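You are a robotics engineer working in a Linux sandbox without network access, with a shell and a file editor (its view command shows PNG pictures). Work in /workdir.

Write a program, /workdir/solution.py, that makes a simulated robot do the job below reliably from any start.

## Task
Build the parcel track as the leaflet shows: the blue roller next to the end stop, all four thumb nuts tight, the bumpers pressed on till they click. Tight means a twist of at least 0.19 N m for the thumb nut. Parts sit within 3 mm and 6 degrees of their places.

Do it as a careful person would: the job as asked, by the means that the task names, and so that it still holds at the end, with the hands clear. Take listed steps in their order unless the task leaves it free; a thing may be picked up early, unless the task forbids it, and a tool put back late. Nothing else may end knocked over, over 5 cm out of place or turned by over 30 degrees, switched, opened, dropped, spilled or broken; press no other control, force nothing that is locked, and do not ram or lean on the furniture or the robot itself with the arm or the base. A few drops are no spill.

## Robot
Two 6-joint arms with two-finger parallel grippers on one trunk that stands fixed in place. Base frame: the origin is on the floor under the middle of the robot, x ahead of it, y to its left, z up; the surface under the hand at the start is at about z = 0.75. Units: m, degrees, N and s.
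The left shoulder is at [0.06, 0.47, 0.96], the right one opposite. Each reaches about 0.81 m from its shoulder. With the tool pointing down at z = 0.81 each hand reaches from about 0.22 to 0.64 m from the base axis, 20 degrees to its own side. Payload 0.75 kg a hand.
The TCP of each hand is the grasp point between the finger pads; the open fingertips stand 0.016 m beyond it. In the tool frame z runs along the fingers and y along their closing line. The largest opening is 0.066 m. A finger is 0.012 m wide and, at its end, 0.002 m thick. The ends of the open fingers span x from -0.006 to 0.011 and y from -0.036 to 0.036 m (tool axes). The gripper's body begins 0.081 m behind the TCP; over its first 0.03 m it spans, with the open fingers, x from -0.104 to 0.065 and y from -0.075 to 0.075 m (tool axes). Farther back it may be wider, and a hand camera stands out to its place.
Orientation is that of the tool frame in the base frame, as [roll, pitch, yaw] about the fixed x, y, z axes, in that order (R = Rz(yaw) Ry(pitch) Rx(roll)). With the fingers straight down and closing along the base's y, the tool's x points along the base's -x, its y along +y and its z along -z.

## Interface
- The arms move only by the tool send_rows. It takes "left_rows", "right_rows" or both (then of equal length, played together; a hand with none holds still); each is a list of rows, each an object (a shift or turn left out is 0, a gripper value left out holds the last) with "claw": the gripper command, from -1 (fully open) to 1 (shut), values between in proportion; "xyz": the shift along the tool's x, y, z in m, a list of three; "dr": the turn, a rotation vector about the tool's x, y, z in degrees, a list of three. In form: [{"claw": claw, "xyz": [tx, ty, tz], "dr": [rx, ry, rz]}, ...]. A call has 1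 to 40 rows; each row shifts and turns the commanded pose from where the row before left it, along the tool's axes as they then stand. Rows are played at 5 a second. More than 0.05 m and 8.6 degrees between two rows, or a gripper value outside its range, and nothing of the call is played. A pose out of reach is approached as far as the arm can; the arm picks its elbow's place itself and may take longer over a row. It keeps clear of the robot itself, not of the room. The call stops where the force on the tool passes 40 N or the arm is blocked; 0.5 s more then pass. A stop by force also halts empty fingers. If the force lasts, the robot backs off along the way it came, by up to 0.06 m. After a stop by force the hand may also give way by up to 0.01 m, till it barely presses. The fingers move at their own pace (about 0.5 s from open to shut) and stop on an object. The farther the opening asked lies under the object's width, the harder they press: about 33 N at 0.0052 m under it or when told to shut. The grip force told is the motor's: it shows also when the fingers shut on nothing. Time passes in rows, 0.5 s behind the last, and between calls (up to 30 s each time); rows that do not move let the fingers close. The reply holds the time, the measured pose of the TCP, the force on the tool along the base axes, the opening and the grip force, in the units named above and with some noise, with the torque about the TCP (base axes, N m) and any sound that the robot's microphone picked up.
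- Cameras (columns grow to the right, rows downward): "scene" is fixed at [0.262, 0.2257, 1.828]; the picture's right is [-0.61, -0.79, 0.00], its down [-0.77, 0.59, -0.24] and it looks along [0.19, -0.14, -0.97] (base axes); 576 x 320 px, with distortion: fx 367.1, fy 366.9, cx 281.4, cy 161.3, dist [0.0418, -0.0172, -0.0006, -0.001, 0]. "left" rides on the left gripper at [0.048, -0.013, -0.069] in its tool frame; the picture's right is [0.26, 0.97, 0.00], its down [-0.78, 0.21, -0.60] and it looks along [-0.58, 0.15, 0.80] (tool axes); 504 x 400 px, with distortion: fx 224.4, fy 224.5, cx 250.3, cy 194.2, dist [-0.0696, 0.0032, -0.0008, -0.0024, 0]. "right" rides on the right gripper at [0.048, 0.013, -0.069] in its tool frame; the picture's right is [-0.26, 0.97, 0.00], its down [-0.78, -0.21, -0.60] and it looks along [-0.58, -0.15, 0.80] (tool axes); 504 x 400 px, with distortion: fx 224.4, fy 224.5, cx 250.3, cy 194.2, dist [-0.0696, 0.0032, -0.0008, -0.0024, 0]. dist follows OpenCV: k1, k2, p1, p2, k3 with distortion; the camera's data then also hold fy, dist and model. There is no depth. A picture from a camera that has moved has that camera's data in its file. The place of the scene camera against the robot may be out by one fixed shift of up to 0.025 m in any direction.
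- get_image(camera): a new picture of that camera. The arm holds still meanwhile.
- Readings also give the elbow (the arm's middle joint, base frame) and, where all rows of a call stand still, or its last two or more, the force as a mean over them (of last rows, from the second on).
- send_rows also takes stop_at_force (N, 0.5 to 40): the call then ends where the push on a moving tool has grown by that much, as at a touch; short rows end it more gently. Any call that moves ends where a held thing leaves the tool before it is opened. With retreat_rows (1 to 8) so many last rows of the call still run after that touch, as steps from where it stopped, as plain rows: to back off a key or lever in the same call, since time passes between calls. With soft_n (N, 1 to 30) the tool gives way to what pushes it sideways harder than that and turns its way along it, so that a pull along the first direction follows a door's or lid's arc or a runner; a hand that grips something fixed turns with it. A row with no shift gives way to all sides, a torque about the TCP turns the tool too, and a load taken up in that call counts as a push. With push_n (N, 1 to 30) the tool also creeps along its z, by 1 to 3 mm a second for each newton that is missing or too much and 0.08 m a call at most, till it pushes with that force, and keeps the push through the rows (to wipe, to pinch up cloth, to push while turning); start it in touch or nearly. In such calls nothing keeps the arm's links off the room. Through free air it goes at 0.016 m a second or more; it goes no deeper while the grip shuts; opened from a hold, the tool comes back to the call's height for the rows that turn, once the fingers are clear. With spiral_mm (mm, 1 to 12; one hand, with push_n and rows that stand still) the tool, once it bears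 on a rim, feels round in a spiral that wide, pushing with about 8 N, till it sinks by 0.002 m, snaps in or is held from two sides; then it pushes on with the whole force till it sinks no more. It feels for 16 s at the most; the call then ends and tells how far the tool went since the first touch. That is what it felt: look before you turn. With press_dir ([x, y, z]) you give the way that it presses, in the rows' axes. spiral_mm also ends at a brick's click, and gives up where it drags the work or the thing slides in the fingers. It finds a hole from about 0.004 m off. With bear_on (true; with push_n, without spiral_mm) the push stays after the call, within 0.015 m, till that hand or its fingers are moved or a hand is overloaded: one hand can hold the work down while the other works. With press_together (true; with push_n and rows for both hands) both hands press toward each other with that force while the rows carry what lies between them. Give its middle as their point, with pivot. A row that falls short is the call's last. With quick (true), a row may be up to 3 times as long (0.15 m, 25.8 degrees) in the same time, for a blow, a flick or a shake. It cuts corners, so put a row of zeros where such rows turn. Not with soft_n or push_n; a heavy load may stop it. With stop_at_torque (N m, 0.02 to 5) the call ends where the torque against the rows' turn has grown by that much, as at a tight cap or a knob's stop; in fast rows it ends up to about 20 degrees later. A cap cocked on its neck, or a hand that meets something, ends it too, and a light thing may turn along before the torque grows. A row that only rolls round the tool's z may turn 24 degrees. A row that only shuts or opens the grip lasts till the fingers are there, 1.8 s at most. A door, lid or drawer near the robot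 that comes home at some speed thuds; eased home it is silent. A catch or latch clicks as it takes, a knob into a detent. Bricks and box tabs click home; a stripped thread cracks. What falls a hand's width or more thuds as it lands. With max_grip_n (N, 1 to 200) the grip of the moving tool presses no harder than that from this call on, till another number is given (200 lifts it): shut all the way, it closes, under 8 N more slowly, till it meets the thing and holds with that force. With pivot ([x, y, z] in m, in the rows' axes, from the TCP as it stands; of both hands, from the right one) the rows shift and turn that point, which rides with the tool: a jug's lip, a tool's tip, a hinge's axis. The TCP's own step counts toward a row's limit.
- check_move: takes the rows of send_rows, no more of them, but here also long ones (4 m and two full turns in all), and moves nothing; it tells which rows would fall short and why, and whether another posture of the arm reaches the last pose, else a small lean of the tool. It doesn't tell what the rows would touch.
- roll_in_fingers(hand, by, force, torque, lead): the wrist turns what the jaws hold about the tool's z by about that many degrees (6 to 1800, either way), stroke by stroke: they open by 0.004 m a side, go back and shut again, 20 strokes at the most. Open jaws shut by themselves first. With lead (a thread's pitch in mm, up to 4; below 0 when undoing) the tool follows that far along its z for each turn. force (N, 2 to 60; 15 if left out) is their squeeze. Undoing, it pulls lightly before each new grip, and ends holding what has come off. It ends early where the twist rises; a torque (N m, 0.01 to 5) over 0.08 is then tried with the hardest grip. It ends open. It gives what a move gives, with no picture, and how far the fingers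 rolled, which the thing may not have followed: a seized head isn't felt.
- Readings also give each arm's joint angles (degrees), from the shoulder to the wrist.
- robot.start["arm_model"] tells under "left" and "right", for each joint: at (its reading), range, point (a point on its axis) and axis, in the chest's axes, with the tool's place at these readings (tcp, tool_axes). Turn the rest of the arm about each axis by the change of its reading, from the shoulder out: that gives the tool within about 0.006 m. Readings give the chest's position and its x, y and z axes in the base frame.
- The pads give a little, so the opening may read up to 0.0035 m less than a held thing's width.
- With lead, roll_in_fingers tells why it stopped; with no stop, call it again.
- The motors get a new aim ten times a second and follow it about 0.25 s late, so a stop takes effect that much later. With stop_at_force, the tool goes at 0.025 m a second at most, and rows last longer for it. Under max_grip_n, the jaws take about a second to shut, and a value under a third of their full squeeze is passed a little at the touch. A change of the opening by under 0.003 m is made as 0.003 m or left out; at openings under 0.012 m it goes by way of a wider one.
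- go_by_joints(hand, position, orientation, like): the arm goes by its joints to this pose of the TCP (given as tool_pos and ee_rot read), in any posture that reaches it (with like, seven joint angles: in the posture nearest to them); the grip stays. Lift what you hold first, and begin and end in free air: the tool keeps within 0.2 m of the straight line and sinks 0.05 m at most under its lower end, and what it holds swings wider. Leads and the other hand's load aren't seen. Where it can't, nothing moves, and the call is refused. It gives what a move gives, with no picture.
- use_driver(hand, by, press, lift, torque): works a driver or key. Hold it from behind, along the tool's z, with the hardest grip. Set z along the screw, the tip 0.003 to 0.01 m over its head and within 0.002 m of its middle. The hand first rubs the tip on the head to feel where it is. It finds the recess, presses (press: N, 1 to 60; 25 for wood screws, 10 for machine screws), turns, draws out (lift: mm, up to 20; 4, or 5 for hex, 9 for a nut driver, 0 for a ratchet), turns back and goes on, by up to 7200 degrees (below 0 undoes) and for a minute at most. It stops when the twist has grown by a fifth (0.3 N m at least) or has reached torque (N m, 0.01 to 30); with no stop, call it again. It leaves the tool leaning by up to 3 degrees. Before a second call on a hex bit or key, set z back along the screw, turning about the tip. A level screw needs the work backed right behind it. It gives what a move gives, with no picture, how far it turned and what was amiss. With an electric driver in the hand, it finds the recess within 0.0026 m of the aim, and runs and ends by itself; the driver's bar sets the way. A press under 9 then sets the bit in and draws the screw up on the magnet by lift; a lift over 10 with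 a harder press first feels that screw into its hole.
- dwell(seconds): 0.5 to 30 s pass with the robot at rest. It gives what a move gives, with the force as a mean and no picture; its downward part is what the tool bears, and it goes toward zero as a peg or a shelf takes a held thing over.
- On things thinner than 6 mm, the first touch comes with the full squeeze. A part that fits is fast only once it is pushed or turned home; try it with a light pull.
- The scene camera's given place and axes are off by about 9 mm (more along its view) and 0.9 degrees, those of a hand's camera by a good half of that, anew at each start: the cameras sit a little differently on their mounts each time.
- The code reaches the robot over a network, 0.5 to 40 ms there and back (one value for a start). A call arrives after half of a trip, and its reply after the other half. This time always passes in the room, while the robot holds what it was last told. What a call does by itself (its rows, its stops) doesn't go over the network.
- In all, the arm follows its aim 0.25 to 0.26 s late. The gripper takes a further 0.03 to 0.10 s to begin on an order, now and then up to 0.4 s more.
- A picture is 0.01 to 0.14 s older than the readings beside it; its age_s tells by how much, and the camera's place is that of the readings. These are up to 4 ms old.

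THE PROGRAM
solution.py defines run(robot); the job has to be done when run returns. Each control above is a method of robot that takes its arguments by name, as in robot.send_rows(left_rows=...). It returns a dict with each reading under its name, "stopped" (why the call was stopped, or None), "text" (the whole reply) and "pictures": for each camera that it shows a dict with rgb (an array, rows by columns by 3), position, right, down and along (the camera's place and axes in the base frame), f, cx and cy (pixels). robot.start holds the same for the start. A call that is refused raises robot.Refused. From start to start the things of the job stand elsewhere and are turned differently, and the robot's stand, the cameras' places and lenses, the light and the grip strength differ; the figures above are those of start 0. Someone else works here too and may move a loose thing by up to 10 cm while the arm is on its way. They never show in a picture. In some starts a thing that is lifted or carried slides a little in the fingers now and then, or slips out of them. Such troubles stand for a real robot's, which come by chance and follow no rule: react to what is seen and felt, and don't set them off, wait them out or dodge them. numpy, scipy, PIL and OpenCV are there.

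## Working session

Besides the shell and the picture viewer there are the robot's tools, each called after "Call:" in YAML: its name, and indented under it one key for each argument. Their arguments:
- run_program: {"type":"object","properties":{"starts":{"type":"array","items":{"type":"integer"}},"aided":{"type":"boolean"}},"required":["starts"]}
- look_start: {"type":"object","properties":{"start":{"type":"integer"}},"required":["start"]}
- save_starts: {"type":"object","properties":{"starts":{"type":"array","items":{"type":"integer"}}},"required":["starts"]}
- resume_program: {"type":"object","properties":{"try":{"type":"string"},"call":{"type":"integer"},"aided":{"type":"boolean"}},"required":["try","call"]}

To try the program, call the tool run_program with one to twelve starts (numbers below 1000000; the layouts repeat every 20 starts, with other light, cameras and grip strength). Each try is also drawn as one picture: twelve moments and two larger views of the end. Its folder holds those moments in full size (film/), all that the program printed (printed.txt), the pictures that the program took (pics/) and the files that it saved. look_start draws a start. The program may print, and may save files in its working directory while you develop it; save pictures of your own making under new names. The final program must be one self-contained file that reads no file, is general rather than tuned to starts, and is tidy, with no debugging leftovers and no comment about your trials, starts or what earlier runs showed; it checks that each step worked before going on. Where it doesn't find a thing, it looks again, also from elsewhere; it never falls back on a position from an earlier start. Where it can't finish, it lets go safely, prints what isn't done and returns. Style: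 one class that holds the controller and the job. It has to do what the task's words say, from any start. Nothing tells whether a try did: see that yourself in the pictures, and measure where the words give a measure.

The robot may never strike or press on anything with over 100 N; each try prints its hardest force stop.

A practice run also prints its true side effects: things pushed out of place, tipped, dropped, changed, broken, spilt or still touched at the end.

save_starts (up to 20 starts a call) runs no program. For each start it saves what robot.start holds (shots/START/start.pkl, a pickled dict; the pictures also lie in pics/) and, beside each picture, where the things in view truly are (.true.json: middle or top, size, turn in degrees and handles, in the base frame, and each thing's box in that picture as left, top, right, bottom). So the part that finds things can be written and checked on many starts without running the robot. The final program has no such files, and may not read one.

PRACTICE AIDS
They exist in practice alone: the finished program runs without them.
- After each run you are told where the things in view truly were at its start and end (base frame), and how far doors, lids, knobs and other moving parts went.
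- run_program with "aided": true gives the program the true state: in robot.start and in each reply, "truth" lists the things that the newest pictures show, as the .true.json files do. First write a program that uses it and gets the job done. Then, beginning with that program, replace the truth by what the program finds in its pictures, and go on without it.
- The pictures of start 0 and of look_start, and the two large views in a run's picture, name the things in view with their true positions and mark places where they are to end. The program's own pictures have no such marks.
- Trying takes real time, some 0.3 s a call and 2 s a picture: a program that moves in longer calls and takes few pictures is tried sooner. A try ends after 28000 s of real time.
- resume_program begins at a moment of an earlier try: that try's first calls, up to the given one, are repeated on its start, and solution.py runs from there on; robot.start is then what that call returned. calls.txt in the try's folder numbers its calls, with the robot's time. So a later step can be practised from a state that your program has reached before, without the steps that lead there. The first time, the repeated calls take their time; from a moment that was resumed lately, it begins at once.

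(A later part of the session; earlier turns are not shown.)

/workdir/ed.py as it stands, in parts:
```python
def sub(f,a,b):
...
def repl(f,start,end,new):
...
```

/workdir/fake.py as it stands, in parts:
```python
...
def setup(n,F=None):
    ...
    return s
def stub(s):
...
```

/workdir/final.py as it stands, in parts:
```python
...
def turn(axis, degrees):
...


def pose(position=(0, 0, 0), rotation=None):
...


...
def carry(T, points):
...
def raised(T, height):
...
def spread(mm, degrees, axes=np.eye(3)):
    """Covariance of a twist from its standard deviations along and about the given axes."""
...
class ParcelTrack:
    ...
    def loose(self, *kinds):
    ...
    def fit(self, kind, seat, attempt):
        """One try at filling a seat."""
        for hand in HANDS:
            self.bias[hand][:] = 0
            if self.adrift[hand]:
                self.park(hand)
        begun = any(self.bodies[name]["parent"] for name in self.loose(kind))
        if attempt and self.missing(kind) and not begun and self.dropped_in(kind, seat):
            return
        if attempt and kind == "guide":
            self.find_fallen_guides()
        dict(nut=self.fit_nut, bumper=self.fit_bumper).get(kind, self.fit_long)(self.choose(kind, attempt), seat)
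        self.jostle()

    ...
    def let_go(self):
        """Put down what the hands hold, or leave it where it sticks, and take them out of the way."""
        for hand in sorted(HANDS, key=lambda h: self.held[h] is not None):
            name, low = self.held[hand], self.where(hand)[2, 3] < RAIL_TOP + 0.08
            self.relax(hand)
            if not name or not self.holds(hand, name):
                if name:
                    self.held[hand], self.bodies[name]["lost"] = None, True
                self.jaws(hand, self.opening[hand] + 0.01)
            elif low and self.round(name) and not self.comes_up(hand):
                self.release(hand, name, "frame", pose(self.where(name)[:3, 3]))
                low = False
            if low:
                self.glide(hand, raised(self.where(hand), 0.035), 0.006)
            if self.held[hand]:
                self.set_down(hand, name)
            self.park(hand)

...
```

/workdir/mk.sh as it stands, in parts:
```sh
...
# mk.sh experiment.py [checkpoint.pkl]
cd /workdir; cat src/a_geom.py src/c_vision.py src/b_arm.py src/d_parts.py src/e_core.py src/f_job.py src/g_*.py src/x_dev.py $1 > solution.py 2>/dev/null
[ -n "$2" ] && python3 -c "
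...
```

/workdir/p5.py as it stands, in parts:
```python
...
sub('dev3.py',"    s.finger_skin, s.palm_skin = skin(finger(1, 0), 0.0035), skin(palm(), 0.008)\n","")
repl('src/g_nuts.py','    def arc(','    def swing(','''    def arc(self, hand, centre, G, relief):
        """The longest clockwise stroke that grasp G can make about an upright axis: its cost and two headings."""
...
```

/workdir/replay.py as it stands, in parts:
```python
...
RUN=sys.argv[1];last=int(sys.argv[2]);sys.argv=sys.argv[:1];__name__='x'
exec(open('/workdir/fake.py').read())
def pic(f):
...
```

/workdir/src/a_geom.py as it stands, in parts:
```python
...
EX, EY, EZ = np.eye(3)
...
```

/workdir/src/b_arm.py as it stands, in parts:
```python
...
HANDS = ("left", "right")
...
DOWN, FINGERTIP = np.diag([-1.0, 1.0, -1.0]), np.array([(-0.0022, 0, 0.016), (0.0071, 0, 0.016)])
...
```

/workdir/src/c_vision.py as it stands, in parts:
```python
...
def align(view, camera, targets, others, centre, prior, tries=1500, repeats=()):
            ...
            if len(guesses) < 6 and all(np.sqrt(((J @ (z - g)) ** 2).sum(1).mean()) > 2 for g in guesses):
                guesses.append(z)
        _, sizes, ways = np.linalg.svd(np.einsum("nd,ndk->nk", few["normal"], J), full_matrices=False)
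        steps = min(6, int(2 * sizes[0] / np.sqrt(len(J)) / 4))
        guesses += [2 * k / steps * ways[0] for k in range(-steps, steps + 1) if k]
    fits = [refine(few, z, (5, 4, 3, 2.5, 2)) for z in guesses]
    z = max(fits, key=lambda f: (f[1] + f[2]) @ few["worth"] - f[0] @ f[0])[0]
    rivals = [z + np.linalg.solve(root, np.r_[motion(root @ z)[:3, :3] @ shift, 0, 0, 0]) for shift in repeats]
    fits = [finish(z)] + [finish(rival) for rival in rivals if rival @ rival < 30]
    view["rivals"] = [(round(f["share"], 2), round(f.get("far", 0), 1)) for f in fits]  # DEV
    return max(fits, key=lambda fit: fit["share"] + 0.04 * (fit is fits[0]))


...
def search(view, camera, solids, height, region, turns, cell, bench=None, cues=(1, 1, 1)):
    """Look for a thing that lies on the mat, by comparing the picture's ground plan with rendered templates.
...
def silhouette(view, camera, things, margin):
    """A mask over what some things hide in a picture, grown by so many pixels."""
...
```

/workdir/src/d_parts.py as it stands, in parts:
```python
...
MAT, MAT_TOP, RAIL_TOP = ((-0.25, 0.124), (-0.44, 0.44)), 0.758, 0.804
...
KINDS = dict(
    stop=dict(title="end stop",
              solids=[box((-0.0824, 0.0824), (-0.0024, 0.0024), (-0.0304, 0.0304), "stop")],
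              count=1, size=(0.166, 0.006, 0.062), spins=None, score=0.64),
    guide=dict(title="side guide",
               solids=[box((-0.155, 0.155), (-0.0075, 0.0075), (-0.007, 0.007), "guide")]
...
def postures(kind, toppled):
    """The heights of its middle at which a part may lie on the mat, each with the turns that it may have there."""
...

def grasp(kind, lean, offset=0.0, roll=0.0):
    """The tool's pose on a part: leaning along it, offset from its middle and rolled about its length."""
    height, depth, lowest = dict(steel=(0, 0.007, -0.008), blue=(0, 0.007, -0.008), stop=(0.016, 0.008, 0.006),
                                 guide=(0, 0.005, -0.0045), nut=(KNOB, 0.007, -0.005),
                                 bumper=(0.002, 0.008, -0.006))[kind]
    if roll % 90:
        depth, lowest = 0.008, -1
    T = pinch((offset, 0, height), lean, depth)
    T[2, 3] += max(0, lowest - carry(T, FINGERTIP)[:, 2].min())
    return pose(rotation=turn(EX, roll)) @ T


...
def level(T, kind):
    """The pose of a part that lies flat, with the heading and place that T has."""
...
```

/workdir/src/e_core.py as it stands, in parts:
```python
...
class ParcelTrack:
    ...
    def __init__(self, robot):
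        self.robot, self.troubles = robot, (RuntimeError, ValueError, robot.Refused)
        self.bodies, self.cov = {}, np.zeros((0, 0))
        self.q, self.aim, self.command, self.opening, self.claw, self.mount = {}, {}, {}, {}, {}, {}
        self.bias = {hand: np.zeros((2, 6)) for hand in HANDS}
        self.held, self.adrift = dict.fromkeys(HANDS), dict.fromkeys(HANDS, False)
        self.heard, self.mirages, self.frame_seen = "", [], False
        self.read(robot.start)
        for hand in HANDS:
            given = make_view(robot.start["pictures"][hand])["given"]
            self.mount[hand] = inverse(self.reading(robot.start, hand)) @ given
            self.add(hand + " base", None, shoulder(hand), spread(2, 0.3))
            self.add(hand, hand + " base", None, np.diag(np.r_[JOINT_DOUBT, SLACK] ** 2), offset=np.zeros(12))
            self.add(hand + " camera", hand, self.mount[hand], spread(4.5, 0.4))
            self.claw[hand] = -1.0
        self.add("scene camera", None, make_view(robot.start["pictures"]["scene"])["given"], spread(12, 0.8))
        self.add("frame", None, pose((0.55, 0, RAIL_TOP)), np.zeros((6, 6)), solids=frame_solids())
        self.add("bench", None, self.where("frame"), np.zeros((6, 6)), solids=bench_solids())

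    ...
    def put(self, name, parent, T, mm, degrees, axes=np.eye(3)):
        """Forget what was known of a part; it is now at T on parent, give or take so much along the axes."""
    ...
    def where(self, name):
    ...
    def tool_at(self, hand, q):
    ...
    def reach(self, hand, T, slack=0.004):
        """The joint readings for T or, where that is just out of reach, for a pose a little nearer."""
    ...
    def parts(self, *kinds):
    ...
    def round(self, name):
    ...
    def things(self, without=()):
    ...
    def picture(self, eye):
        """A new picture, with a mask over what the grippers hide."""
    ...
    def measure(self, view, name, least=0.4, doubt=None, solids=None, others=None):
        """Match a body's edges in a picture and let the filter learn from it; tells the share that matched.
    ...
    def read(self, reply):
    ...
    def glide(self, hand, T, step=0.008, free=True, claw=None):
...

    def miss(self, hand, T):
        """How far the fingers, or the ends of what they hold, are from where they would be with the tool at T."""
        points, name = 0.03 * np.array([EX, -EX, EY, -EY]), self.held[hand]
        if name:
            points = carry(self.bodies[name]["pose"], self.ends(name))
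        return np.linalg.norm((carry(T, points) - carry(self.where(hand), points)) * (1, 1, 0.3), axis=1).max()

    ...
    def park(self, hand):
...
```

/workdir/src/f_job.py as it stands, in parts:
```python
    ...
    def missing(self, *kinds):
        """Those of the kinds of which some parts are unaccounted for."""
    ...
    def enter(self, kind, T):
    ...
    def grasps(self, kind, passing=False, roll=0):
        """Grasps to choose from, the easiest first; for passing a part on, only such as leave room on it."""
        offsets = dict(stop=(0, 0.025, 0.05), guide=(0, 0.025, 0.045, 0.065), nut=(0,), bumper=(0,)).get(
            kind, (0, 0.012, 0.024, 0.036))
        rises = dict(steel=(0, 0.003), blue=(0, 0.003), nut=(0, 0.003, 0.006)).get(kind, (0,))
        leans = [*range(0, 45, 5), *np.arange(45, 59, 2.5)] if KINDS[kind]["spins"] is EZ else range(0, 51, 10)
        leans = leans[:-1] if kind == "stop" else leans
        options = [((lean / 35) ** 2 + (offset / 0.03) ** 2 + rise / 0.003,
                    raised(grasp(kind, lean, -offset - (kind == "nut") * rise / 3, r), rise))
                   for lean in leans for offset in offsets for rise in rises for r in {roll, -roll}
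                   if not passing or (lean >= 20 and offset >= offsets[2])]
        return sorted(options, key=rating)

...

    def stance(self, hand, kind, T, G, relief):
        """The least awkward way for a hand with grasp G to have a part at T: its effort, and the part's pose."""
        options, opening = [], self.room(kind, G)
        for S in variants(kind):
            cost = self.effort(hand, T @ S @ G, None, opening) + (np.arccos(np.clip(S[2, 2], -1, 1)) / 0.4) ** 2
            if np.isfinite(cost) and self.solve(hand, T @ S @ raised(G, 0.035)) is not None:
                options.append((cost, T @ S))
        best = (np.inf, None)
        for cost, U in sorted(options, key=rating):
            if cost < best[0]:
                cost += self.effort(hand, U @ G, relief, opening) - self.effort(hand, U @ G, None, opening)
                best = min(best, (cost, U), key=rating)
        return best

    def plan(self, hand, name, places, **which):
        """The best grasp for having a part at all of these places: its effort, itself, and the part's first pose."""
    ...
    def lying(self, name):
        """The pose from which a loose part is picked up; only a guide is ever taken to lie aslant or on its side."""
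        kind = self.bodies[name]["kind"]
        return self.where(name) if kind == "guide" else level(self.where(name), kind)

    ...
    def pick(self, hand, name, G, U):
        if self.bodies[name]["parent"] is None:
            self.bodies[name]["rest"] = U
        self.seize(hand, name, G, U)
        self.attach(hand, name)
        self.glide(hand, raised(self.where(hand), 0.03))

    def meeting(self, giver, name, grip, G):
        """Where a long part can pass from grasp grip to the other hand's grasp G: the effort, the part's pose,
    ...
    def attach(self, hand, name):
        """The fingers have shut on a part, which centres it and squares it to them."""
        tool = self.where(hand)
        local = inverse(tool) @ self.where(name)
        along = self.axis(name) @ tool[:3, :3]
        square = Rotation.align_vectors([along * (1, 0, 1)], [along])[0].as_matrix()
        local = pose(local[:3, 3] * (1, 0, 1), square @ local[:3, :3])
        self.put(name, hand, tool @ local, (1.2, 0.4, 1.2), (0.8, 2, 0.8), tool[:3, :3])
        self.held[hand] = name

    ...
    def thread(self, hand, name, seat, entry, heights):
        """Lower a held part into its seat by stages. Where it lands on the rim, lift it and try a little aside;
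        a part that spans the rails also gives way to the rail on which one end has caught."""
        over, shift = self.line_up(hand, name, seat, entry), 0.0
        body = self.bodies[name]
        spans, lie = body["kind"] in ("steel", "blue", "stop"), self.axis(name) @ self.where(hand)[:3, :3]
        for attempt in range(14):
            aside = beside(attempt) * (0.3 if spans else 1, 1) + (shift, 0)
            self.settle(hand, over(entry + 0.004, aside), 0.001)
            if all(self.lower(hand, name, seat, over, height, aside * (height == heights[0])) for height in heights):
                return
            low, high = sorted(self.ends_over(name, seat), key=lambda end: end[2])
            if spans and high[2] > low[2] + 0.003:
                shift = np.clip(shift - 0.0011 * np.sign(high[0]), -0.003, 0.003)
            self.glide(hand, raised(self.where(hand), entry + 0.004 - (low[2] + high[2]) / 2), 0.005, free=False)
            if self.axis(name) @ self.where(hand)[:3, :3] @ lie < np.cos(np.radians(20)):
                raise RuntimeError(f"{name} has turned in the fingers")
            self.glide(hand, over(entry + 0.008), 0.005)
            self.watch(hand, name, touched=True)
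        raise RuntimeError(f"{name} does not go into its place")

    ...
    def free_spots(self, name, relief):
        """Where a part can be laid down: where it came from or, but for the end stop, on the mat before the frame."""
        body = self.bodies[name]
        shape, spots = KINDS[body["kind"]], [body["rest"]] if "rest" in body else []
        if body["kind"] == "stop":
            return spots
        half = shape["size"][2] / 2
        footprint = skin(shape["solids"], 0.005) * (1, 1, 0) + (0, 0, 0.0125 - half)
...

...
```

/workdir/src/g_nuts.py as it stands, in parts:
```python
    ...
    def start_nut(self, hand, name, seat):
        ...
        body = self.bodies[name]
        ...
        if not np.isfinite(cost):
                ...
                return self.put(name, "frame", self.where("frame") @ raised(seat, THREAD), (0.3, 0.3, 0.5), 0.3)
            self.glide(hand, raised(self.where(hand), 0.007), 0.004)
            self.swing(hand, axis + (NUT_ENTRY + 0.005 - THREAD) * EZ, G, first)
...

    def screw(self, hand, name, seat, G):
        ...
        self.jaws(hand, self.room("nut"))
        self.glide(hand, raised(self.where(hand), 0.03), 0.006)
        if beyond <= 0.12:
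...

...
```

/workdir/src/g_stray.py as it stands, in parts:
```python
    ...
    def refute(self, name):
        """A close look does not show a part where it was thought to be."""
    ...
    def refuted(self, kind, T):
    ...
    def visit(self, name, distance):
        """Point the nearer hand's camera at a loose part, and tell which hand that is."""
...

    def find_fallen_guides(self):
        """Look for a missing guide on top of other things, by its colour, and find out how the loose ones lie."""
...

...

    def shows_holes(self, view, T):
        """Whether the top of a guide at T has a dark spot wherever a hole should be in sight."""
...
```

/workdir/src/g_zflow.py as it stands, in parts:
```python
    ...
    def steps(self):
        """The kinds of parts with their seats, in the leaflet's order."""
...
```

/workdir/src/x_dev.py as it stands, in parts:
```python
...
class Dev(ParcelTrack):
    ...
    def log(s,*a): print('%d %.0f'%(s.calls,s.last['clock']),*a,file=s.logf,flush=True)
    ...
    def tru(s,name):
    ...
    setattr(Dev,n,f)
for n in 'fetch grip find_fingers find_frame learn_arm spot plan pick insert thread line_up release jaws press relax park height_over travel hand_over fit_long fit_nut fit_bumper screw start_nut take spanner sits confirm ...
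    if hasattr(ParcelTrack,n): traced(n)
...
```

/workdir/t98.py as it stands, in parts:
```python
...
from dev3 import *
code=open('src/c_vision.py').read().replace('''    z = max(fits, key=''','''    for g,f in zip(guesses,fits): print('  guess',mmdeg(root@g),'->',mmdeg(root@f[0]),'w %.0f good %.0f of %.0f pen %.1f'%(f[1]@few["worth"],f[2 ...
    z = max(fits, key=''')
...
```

View /workdir/v/m.png

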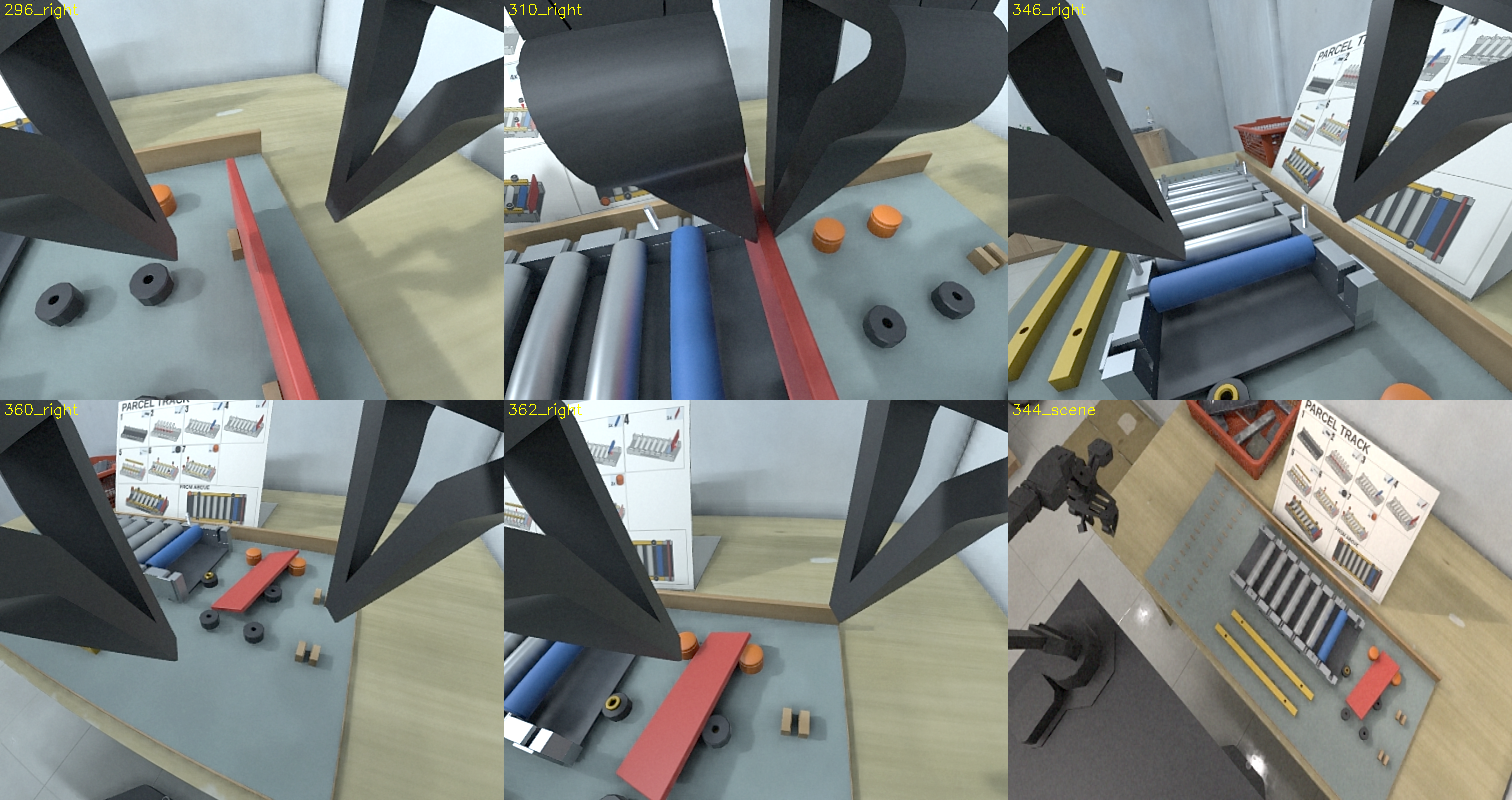

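```bash
cd /workdir; grep -n "raised(self.where(hand)" src/[efg]_*.py | cut -c1-150; python3 - <<'E'
from ed import sub,repl
sub('src/c_vision.py','rival @ rival < 30','rival @ rival < 36')
sub('src/e_core.py','["given"], spread(12, 0.8))','["given"], spread(14, 0.9))')
# deeper grip; grip across the width
sub('src/d_parts.py','stop=(0.016, 0.008, 0.006),','stop=(0.002, 0.008, -0.008),')
sub('src/d_parts.py','''def grasp(kind, lean, offset=0.0, roll=0.0):
    """The tool's pose on a part: leaning along it, offset from its middle and rolled about its length."""''','''def grasp(kind, lean, offset, rise, roll):
    """The tool's pose on a part: leaning along it, offset from its middle, drawn back and rolled about its length."""''')
sub('src/d_parts.py','''        depth, lowest = 0.008, -1
''','''        depth, lowest = 0.008, -1
    elif roll and kind == "stop":
        height, lowest = 0, -0.0018
''')
sub('src/d_parts.py','''    T[2, 3] += max(0, lowest - carry(T, FINGERTIP)[:, 2].min())''','''    T[2, 3] += max(0, lowest - carry(T, FINGERTIP)[:, 2].min()) + rise''')
repl('src/f_job.py','        offsets = dict(stop=','    def stance(','''        offsets = dict(stop=(0, 0.025, 0.04, 0.055, 0.07), guide=(0, 0.025, 0.045, 0.065), nut=(0,), bumper=(0,)).get(
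            kind, (0, 0.012, 0.024, 0.036))
        rises = dict(steel=(0, 0.003), blue=(0, 0.003), nut=(0, 0.003, 0.006),
                     stop=(0, 0.001, 0.002) if roll else (0,)).get(kind, (0,))
        leans = [*range(0, 45, 5), *np.arange(45, 59, 2.5)] if KINDS[kind]["spins"] is EZ else range(0, 51, 10)
        options = [((lean / 35) ** 2 + (offset / 0.03) ** 2 + rise / max(rises[-1] / 2, 0.001),
                    grasp(kind, lean, -offset - (kind == "nut") * rise / 3, rise, r))
                   for lean in leans for offset in offsets for rise in rises for r in {roll, -roll}
                   if (not passing or (lean >= 20 and offset >= offsets[2])) and (kind != "stop" or lean <= 20 or offset)]
        return sorted(options, key=rating)

    def room(self, kind, G=np.eye(4)):
        """The opening with which the fingers come to a part and leave it."""
        return min(0.066, self.width(kind, G) + (0.008 if KINDS[kind]["spins"] is EX else 0.011))

    @staticmethod
    def width(kind, G):
        """How wide a part is between the fingers of a grasp."""
        size = KINDS[kind]["size"]
        if kind == "guide":
            return size[1] * abs(G[1, 1]) + size[2] * abs(G[2, 1])
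        return size[2 if kind == "stop" and abs(G[2, 1]) > 0.7 else 1]

''')
sub('src/f_job.py','rise / max(rises[-1] / 2, 0.001)','rise / 0.003')
sub('src/f_job.py','''only a guide is ever taken to lie aslant or on its side."""
        kind = self.bodies[name]["kind"]
        return self.where(name) if kind == "guide" else level(self.where(name), kind)''','''only a guide or the end stop may lie aslant or on its side."""
        kind = self.bodies[name]["kind"]
        return self.where(name) if KINDS[kind]["spins"] is None else level(self.where(name), kind)''')
sub('src/f_job.py','''            self.bodies[name]["rest"] = U
''','''            self.bodies[name]["rest"] = U
            self.bodies[name].setdefault("first rest", U)
''')
sub('src/f_job.py','''            return spots
''','''            return spots + [body["first rest"]]
''')
sub('src/f_job.py','''        square = Rotation.align_vectors([along * (1, 0, 1)], [along])[0].as_matrix()
''','''        square = Rotation.align_vectors([along * (1, 0, 1)], [along])[0].as_matrix()
        if self.bodies[name]["kind"] == "stop" and abs(local[1, 1]) > 0.9:
            square = Rotation.align_vectors([local[:3, 1] * EY], [local[:3, 1]])[0].as_matrix()
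''')
sub('src/f_job.py','''        if attempt and kind == "guide":
            self.find_fallen_guides()''','''        if attempt and KINDS[kind]["spins"] is None:
            self.find_fallen(kind)''')
# lifting at full stretch
sub('src/e_core.py','''    def miss(self, hand, T):''','''    def lift(self, hand, height, step=0.006, free=True):
        """Raise the tool, and draw it in as far as a stretched arm needs for that."""
        self.glide(hand, self.tool_at(hand, self.reach(hand, raised(self.where(hand), height), 0.04)), step, free)

    def miss(self, hand, T):''')
sub('src/f_job.py','self.glide(hand, raised(self.where(hand), 0.03))','self.lift(hand, 0.03, 0.008)')
sub('src/f_job.py','self.glide(hand, raised(self.where(hand), entry + 0.004 - (low[2] + high[2]) / 2), 0.005, free=False)','self.lift(hand, entry + 0.004 - (low[2] + high[2]) / 2, 0.005, free=False)')
sub('src/f_job.py','self.glide(hand, raised(self.where(hand), 0.035), 0.006)','self.lift(hand, 0.035)')
sub('src/g_nuts.py','self.glide(hand, raised(self.where(hand), 0.007), 0.004)','self.lift(hand, 0.007, 0.004)')
sub('src/g_nuts.py','self.glide(hand, raised(self.where(hand), 0.03), 0.006)','self.lift(hand, 0.03)')
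repl('src/g_stray.py','    def find_fallen_guides(self):','    def shows_holes(','''    def find_fallen(self, kind):
        """Look for a missing guide or end stop on top of other things, by its colour; find how the loose ones lie."""
        for hand in HANDS:
            self.park(hand)
        view, bench = self.picture("scene"), self.where("bench")
        camera, rolls = self.where(view["name"]), (45, 90, 135) if kind == "stop" else (0,)
        if self.missing(kind):
            view["blind"] = view["robot"] | silhouette(view, camera, self.things(["frame"] + self.parts("steel")), 1)
            turns = [R @ turn(EX, roll) for R in postures(kind, False)[0][1] for roll in rolls]
            hits = search(view, camera, KINDS[kind]["solids"], RAIL_TOP - 0.015,
                          bench[:2, 3:] + ((-0.24, 0.1), (-0.43, 0.43)), turns, 0.0025, bench, (0, 1, 1))
            self.log("FALLEN", [(round(s, 2), T[:3, 3]) for s, T in hits[:4]])  # DEV
            for T in [T for score, T in hits if score > (0.8 if self.refuted(kind, T) else 0.6)][:1]:
                self.enter(kind, T)
        for name in self.loose(kind):
            if self.bodies[name]["parent"] is None:
                T, eye = level(self.where(name), kind), camera[:3, 3]
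                T[:3, 3] += (eye - T[:3, 3]) * (RAIL_TOP - 0.015 - T[2, 3]) / (eye[2] - T[2, 3])
                self.put(name, None, T, (7, 7, 18), (7, 7, 3 if kind == "guide" else 5), T[:3, :3])
                (self.pin_down_guide if kind == "guide" else self.pin_down_stop)(name, view)

    def find_roll(self, name, rolls):
        """Look at a long part from the side, and match it from whichever roll explains the picture best."""
        view = self.picture(self.visit(name, 0.2))
        self.measure(view, "frame")
        body, options = self.bodies[name], []
        unrolled = body["pose"]
        for roll in rolls:
            body["pose"] = unrolled @ pose(rotation=turn(EX, roll))
            self.measure(view, name, least=np.inf)
            options.append((view["fit"]["count"] * (1 - abs(roll) / 360 * (body["kind"] == "guide")), body["pose"]))
        body["pose"] = max(options, key=rating)[1]
        if not self.measure(view, name):
            self.refute(name)
        return view

    def pin_down_stop(self, name, from_above):
        """Find how the end stop lies; its upper edge counts as its top."""
        self.find_roll(name, range(-90, 90, 15))
        self.measure(from_above, name)
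        T = self.where(name) @ pose(rotation=turn(EX, 180 * (self.where(name)[2, 2] < 0)))
        corners = carry(T, KINDS["stop"]["solids"][0]["hull"])
        self.log("STOP", T[:3, 3], T[2, :3], corners[:, 2].min(), self.tru(name))  # DEV
        self.put(name, None, raised(T, max(0, MAT_TOP + 0.0006 - corners[:, 2].min())), (1.5, 1.5, 1), 1)

    def pin_down_guide(self, name, from_above):
        """Find how a guide lies; with no holes on top it lies on its side."""
        self.measure(from_above, name)
        view = self.find_roll(name, (0, -18, 18, -36, 36))
        T, flat = self.where(name), MAT_TOP + KINDS["guide"]["size"][2] / 2
        if T[2, 3] < flat + 0.004:
            T = pose((*T[:2, 3], flat), level(T, "guide")[:3, :3])
        self.log("HOLES", self.shows_holes(view, T), T[:3, 3], T[2, :3], self.tru(name))  # DEV
        self.put(name, None, T @ pose(rotation=turn(EX, 0 if self.shows_holes(view, T) else 90)), (1.5, 1.5, 1), 0.6)

''')
sub('src/x_dev.py','rake pin_down find_fallen_guides','rake pin_down_stop pin_down_guide find_fallen')
E
grep -n "grasp(" src/*.py | grep -v "def \|grasps(" | cut -c1-140; grep -n "0.035 \* up\|pose(0.035 \* back)" src/*.py | cut -c1-160
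```

```text
src/f_job.py:275:        self.glide(hand, raised(self.where(hand), 0.03))
src/f_job.py:449:            self.glide(hand, raised(self.where(hand), entry + 0.004 - (low[2] + high[2]) / 2), 0.005, free=False)
src/g_nuts.py:143:            self.glide(hand, raised(self.where(hand), 0.007), 0.004)
src/g_nuts.py:183:        self.glide(hand, raised(self.where(hand), 0.03), 0.006)
src/g_zflow.py:92:                self.glide(hand, raised(self.where(hand), 0.035), 0.006)
src/f_job.py:176:                    grasp(kind, lean, -offset - (kind == "nut") * rise / 3, rise, r))
src/f_job.py:247:        self.glide(hand, self.where(name) @ pose(0.035 * back) @ G)
src/f_job.py:254:        body["pose"], hover = inverse(self.where(body["parent"])) @ U, pose(0.035 * up) @ G
src/f_job.py:377:        self.glide(hand, pose(0.035 * up * np.sign(up[2])) @ self.where(hand), 0.006)Traceback (most recent call last):
  File "<stdin>", line 57, in <module>
  File "/workdir/ed.py", line 2, in sub
    f='/workdir/'+f;s=open(f).read();assert s.count(a)==1,(f,a,s.count(a));open(f,'w').write(s.replace(a,b))
                                            ^^^^^^^^^^^^^
AssertionError: ('/workdir/src/f_job.py', '        if attempt and kind == "guide":\n            self.find_fallen_guides()', 0)
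```

```bash
cd /workdir; python3 - <<'E'
from ed import sub,repl
sub('src/g_zflow.py','''        if attempt and kind == "guide":
            self.find_fallen_guides()''','''        if attempt and KINDS[kind]["spins"] is None:
            self.find_fallen(kind)''')
# lifting at full stretch
sub('src/e_core.py','''    def miss(self, hand, T):''','''    def lift(self, hand, height, step=0.006, free=True):
        """Raise the tool, and draw it in as far as a stretched arm needs for that."""
        self.glide(hand, self.tool_at(hand, self.reach(hand, raised(self.where(hand), height), 0.04)), step, free)

    def miss(self, hand, T):''')
sub('src/f_job.py','self.glide(hand, raised(self.where(hand), 0.03))','self.lift(hand, 0.03, 0.008)')
sub('src/f_job.py','self.glide(hand, raised(self.where(hand), entry + 0.004 - (low[2] + high[2]) / 2), 0.005, free=False)','self.lift(hand, entry + 0.004 - (low[2] + high[2]) / 2, 0.005, free=False)')
sub('src/g_zflow.py','self.glide(hand, raised(self.where(hand), 0.035), 0.006)','self.lift(hand, 0.035)')
sub('src/g_nuts.py','self.glide(hand, raised(self.where(hand), 0.007), 0.004)','self.lift(hand, 0.007, 0.004)')
sub('src/g_nuts.py','self.glide(hand, raised(self.where(hand), 0.03), 0.006)','self.lift(hand, 0.03)')
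repl('src/g_stray.py','    def find_fallen_guides(self):','    def shows_holes(','''    def find_fallen(self, kind):
        """Look for a missing guide or end stop on top of other things, by its colour; find how the loose ones lie."""
        for hand in HANDS:
            self.park(hand)
        view, bench = self.picture("scene"), self.where("bench")
        camera, rolls = self.where(view["name"]), (45, 90, 135) if kind == "stop" else (0,)
        if self.missing(kind):
            view["blind"] = view["robot"] | silhouette(view, camera, self.things(["frame"] + self.parts("steel")), 1)
            turns = [R @ turn(EX, roll) for R in postures(kind, False)[0][1] for roll in rolls]
            hits = search(view, camera, KINDS[kind]["solids"], RAIL_TOP - 0.015,
                          bench[:2, 3:] + ((-0.24, 0.1), (-0.43, 0.3)), turns, 0.0025, bench, (0, 1, 1))
            self.log("FALLEN", [(round(s, 2), T[:3, 3]) for s, T in hits[:4]])  # DEV
            for T in [T for score, T in hits if score > (0.8 if self.refuted(kind, T) else 0.6)][:1]:
                self.enter(kind, T)
        for name in self.loose(kind):
            if self.bodies[name]["parent"] is None:
                T, eye = level(self.where(name), kind), camera[:3, 3]
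                T[:3, 3] += (eye - T[:3, 3]) * (RAIL_TOP - 0.015 - T[2, 3]) / (eye[2] - T[2, 3])
                self.put(name, None, T, (7, 7, 18), (7, 7, 3 if kind == "guide" else 5), T[:3, :3])
                (self.pin_down_guide if kind == "guide" else self.pin_down_stop)(name, view)

    def find_roll(self, name, rolls):
        """Look at a long part from the side, and match it from whichever roll explains the picture best."""
        view = self.picture(self.visit(name, 0.2))
        self.measure(view, "frame")
        body, options = self.bodies[name], []
        unrolled = body["pose"]
        for roll in rolls:
            body["pose"] = unrolled @ pose(rotation=turn(EX, roll))
            self.measure(view, name, least=np.inf)
            options.append((view["fit"]["count"] * (1 - abs(roll) / 360 * (body["kind"] == "guide")), body["pose"]))
        body["pose"] = max(options, key=rating)[1]
        if not self.measure(view, name):
            self.refute(name)
        return view

    def pin_down_stop(self, name, from_above):
        """Find how the end stop lies; its upper edge counts as its top."""
        self.find_roll(name, range(-90, 90, 15))
        self.measure(from_above, name)
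        T = self.where(name) @ pose(rotation=turn(EX, 180 * (self.where(name)[2, 2] < 0)))
        corners = carry(T, KINDS["stop"]["solids"][0]["hull"])
        self.log("STOP", T[:3, 3], T[2, :3], corners[:, 2].min(), self.tru(name))  # DEV
        self.put(name, None, raised(T, max(0, MAT_TOP + 0.0006 - corners[:, 2].min())), (1.5, 1.5, 1), 1)

    def pin_down_guide(self, name, from_above):
        """Find how a guide lies; with no holes on top it lies on its side."""
        self.measure(from_above, name)
        view = self.find_roll(name, (0, -18, 18, -36, 36))
        T, flat = self.where(name), MAT_TOP + KINDS["guide"]["size"][2] / 2
        if T[2, 3] < flat + 0.004:
            T = pose((*T[:2, 3], flat), level(T, "guide")[:3, :3])
        self.log("HOLES", self.shows_holes(view, T), T[:3, 3], T[2, :3], self.tru(name))  # DEV
        self.put(name, None, T @ pose(rotation=turn(EX, 0 if self.shows_holes(view, T) else 90)), (1.5, 1.5, 1), 0.6)

''')
sub('src/x_dev.py','rake pin_down find_fallen_guides','rake pin_down_stop pin_down_guide find_fallen')
E
cat > t112.py <<'E'
# offline: plans for a stop lying flat, in all layouts
import sys;sys.argv=['x'];__name__='x'
exec(open('/workdir/fake.py').read())
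rng=np.random.default_rng(1)
for n in (0,1,2,5,13,4,6,8,7,10):
    s=setup(n);stub(s);F=s.where('frame');todo=s.steps()
    for kind,seat in todo[:7]:
        m=s.loose(kind)[0];s.put(m,'frame',F@seat,1,.6);s.bodies[m]['fitted']=True
    seat=todo[7][1];up=s.plan('right','stop 1',[s.where('stop 1'),F@seat]);o=['%d up %.1f'%(n,up[0]),np.round(up[1][:3,3]*1e3),'%.0f'%np.degrees(np.arcsin(up[1][0,2]))]
    for roll in (70,-70,90,-90):
        T=pose(F[:3,3]*(1,1,0)+(-.01,-.29,MAT_TOP+.0215+.031*abs(np.cos(np.radians(roll)))),turn(EZ,rng.uniform(-20,20))@turn(EX,roll))
        s.put('stop 1',None,T,1,1);res=[]
        t=time.time()
        for g,k in (HANDS,HANDS[::-1]):
            a=s.plan(g,'stop 1',[T],passing=True,roll=90);b=s.plan(k,'stop 1',[F@seat],passing=True)
            if a[1] is not None and b[1] is not None:
                m=s.meeting(g,'stop 1',a[1],b[1]);res.append('%s %.0f+%.0f+%.0f'%(g[0],a[0],b[0],m[0]))
            else: res.append('%s %.0f+%.0f'%(g[0],a[0],b[0]))
        o.append(' | '+' '.join(res))
    print(*o,flush=True)
E
./mk.sh e12.py; OMP_NUM_THREADS=1 python3 t112.py
```

```text
0 up 0.7 [ 1.  0. 10.] 10  | l inf+2 r 3+inf  | l inf+2 r 4+inf  | l inf+2 r 3+inf  | l inf+2 r 3+inf
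1 up 0.0 [ 2.  0. 10.] 0  | l inf+2 r 3+inf  | l inf+2 r 4+inf  | l inf+2 r 4+inf  | l inf+2 r 3+inf
2 up 0.3 [ 1.  0. 10.] 10  | l inf+2 r 3+inf  | l inf+2 r 4+inf  | l inf+2 r 3+inf  | l inf+2 r 3+inf
5 up 0.9 [-0.  0. 10.] 20  | l inf+2 r 3+inf  | l inf+2 r 3+inf  | l inf+2 r 3+inf  | l inf+2 r 2+inf
13 up 1.8 [-25.   0.  10.] 20  | l inf+2 r 3+inf  | l inf+2 r 3+inf  | l inf+2 r 3+inf  | l inf+2 r 3+inf
4 up 0.0 [ 2.  0. 10.] 0  | l inf+2 r 2+inf  | l inf+2 r 6+inf  | l inf+2 r 3+inf  | l inf+2 r 4+inf
6 up 0.2 [ 2.  0. 10.] 0  | l inf+2 r 2+inf  | l inf+2 r 5+inf  | l inf+2 r 3+inf  | l inf+2 r 3+inf
8 up 0.0 [ 2.  0. 10.] 0  | l inf+2 r 3+inf  | l inf+2 r 3+inf  | l inf+2 r 4+inf  | l inf+2 r 3+inf
7 up 0.0 [ 2.  0. 10.] 0  | l inf+2 r 2+inf  | l inf+2 r 4+inf  | l inf+2 r 5+inf  | l inf+2 r 6+inf
10 up 0.0 [ 2.  0. 10.] 0  | l inf+2 r 3+inf  | l inf+2 r inf+inf  | l inf+2 r 3+inf  | l inf+2 r 3+inf
```

```bash
cd /workdir && ls && wc -l src/* && cat mk.sh mkfinal.sh
```

```text
ba.py
crop.py
dev.py
dev2.py
dev3.py
e1.py
e10.py
e11.py
e12.py
e13.py
e14.py
e15.py
e16.py
e17.py
e18.py
e19.py
e2.py
e20.py
e21.py
e3.py
e4.py
e5.py
e6.py
e7.py
e8.py
e9.py
ed.py
fake.py
final.py
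geo.py
lg.sh
lib0.py
map.npy
mk.sh
mkfinal.sh
mo.py
mont.py
mp.py
p1.py
p10.py
p11.py
p12.py
p13.py
p14.py
p15.py
p16.py
p2.py
p3.py
p4.py
p5.py
p6.py
p7.py
p8.py
p9.py
pics
replay.py
runs
shots
sm.py
sn.py
solution.py
spots.json
src
src_bak1
src_bak10
src_bak11
src_bak12
src_bak13
src_bak2
src_bak3
src_bak4
src_bak5
src_bak6
src_bak7
src_bak8
src_bak9
start0
t1.py
t10.py
t100.py
t101.py
t102.py
t103.py
t104.py
t105.py
t106.py
t11.py
t110.py
t111.py
t112.py
t12.py
t13.py
t14.py
t15.py
t16.py
t17.py
t2.py
t20.py
t21.py
t22.py
t23.py
t24.py
t25.py
t26.py
t27.py
t28.py
t29.py
t3.py
t30.py
t31.py
t32.py
t33.py
t34.py
t35.py
t36.py
t37.py
t38.py
t39.py
t4.py
t40.py
t41.py
t42.py
t43.py
t44.py
t45.py
t46.py
t47.py
t48.py
t49.py
t5.py
t50.py
t51.py
t52.py
t53.py
t54.py
t55.py
t56.py
t57.py
t58.py
t59.py
t6.py
t60.py
t61.py
t62.py
t63.py
t64.py
t65.py
t66.py
t67.py
t68.py
t69.py
t7.py
t70.py
t71.py
t72.py
t73.py
t74.py
t75.py
t76.py
t77.py
t8.py
t80.py
t81.py
t9.py
t93.py
t94.py
t95.py
t96.py
t97.py
t98.py
t99.py
v
zo.py
     6 src/0_head.txt
    81 src/a_geom.py
   104 src/b_arm.py
   378 src/c_vision.py
   146 src/d_parts.py
   465 src/e_core.py
   530 src/f_job.py
   240 src/g_nuts.py
   132 src/g_stray.py
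   111 src/g_zflow.py
   103 src/x_dev.py
  2296 total
#!/bin/bash
# mk.sh experiment.py [checkpoint.pkl]
cd /workdir; cat src/a_geom.py src/c_vision.py src/b_arm.py src/d_parts.py src/e_core.py src/f_job.py src/g_*.py src/x_dev.py $1 > solution.py 2>/dev/null
[ -n "$2" ] && python3 -c "
import base64,zlib,pickle,sys
b=open('$2','rb').read();print('\nSTATE=%r'%base64.b64encode(zlib.compress(b)).decode());print('resume at call',pickle.loads(b)['calls'],file=sys.stderr)" >> solution.py
python3 -c "import ast;ast.parse(open('solution.py').read())"
#!/bin/bash
cd /workdir
python3 - <<'PY'
import re
parts=[open('src/'+f).read() for f in ('0_head.txt','a_geom.py','c_vision.py','b_arm.py','d_parts.py','e_core.py','f_job.py','g_nuts.py','g_stray.py','g_zflow.py')]
s=''.join(parts)+'\n\ndef run(robot):\n    ParcelTrack(robot).build()\n'
s=''.join(l for l in s.splitlines(True) if not l.rstrip().endswith('# DEV'))
s=re.sub(r'\n+(?=# -{20})','\n\n\n',s)
s=re.sub(r'\n+(?=    # -{20})','\n\n',s)
open('final.py','w').write(s)
PY
python3 -c "import ast;ast.parse(open('final.py').read())"; awk 'length>120{print FILENAME": "FNR" long"}' final.py; wc -l final.py
```

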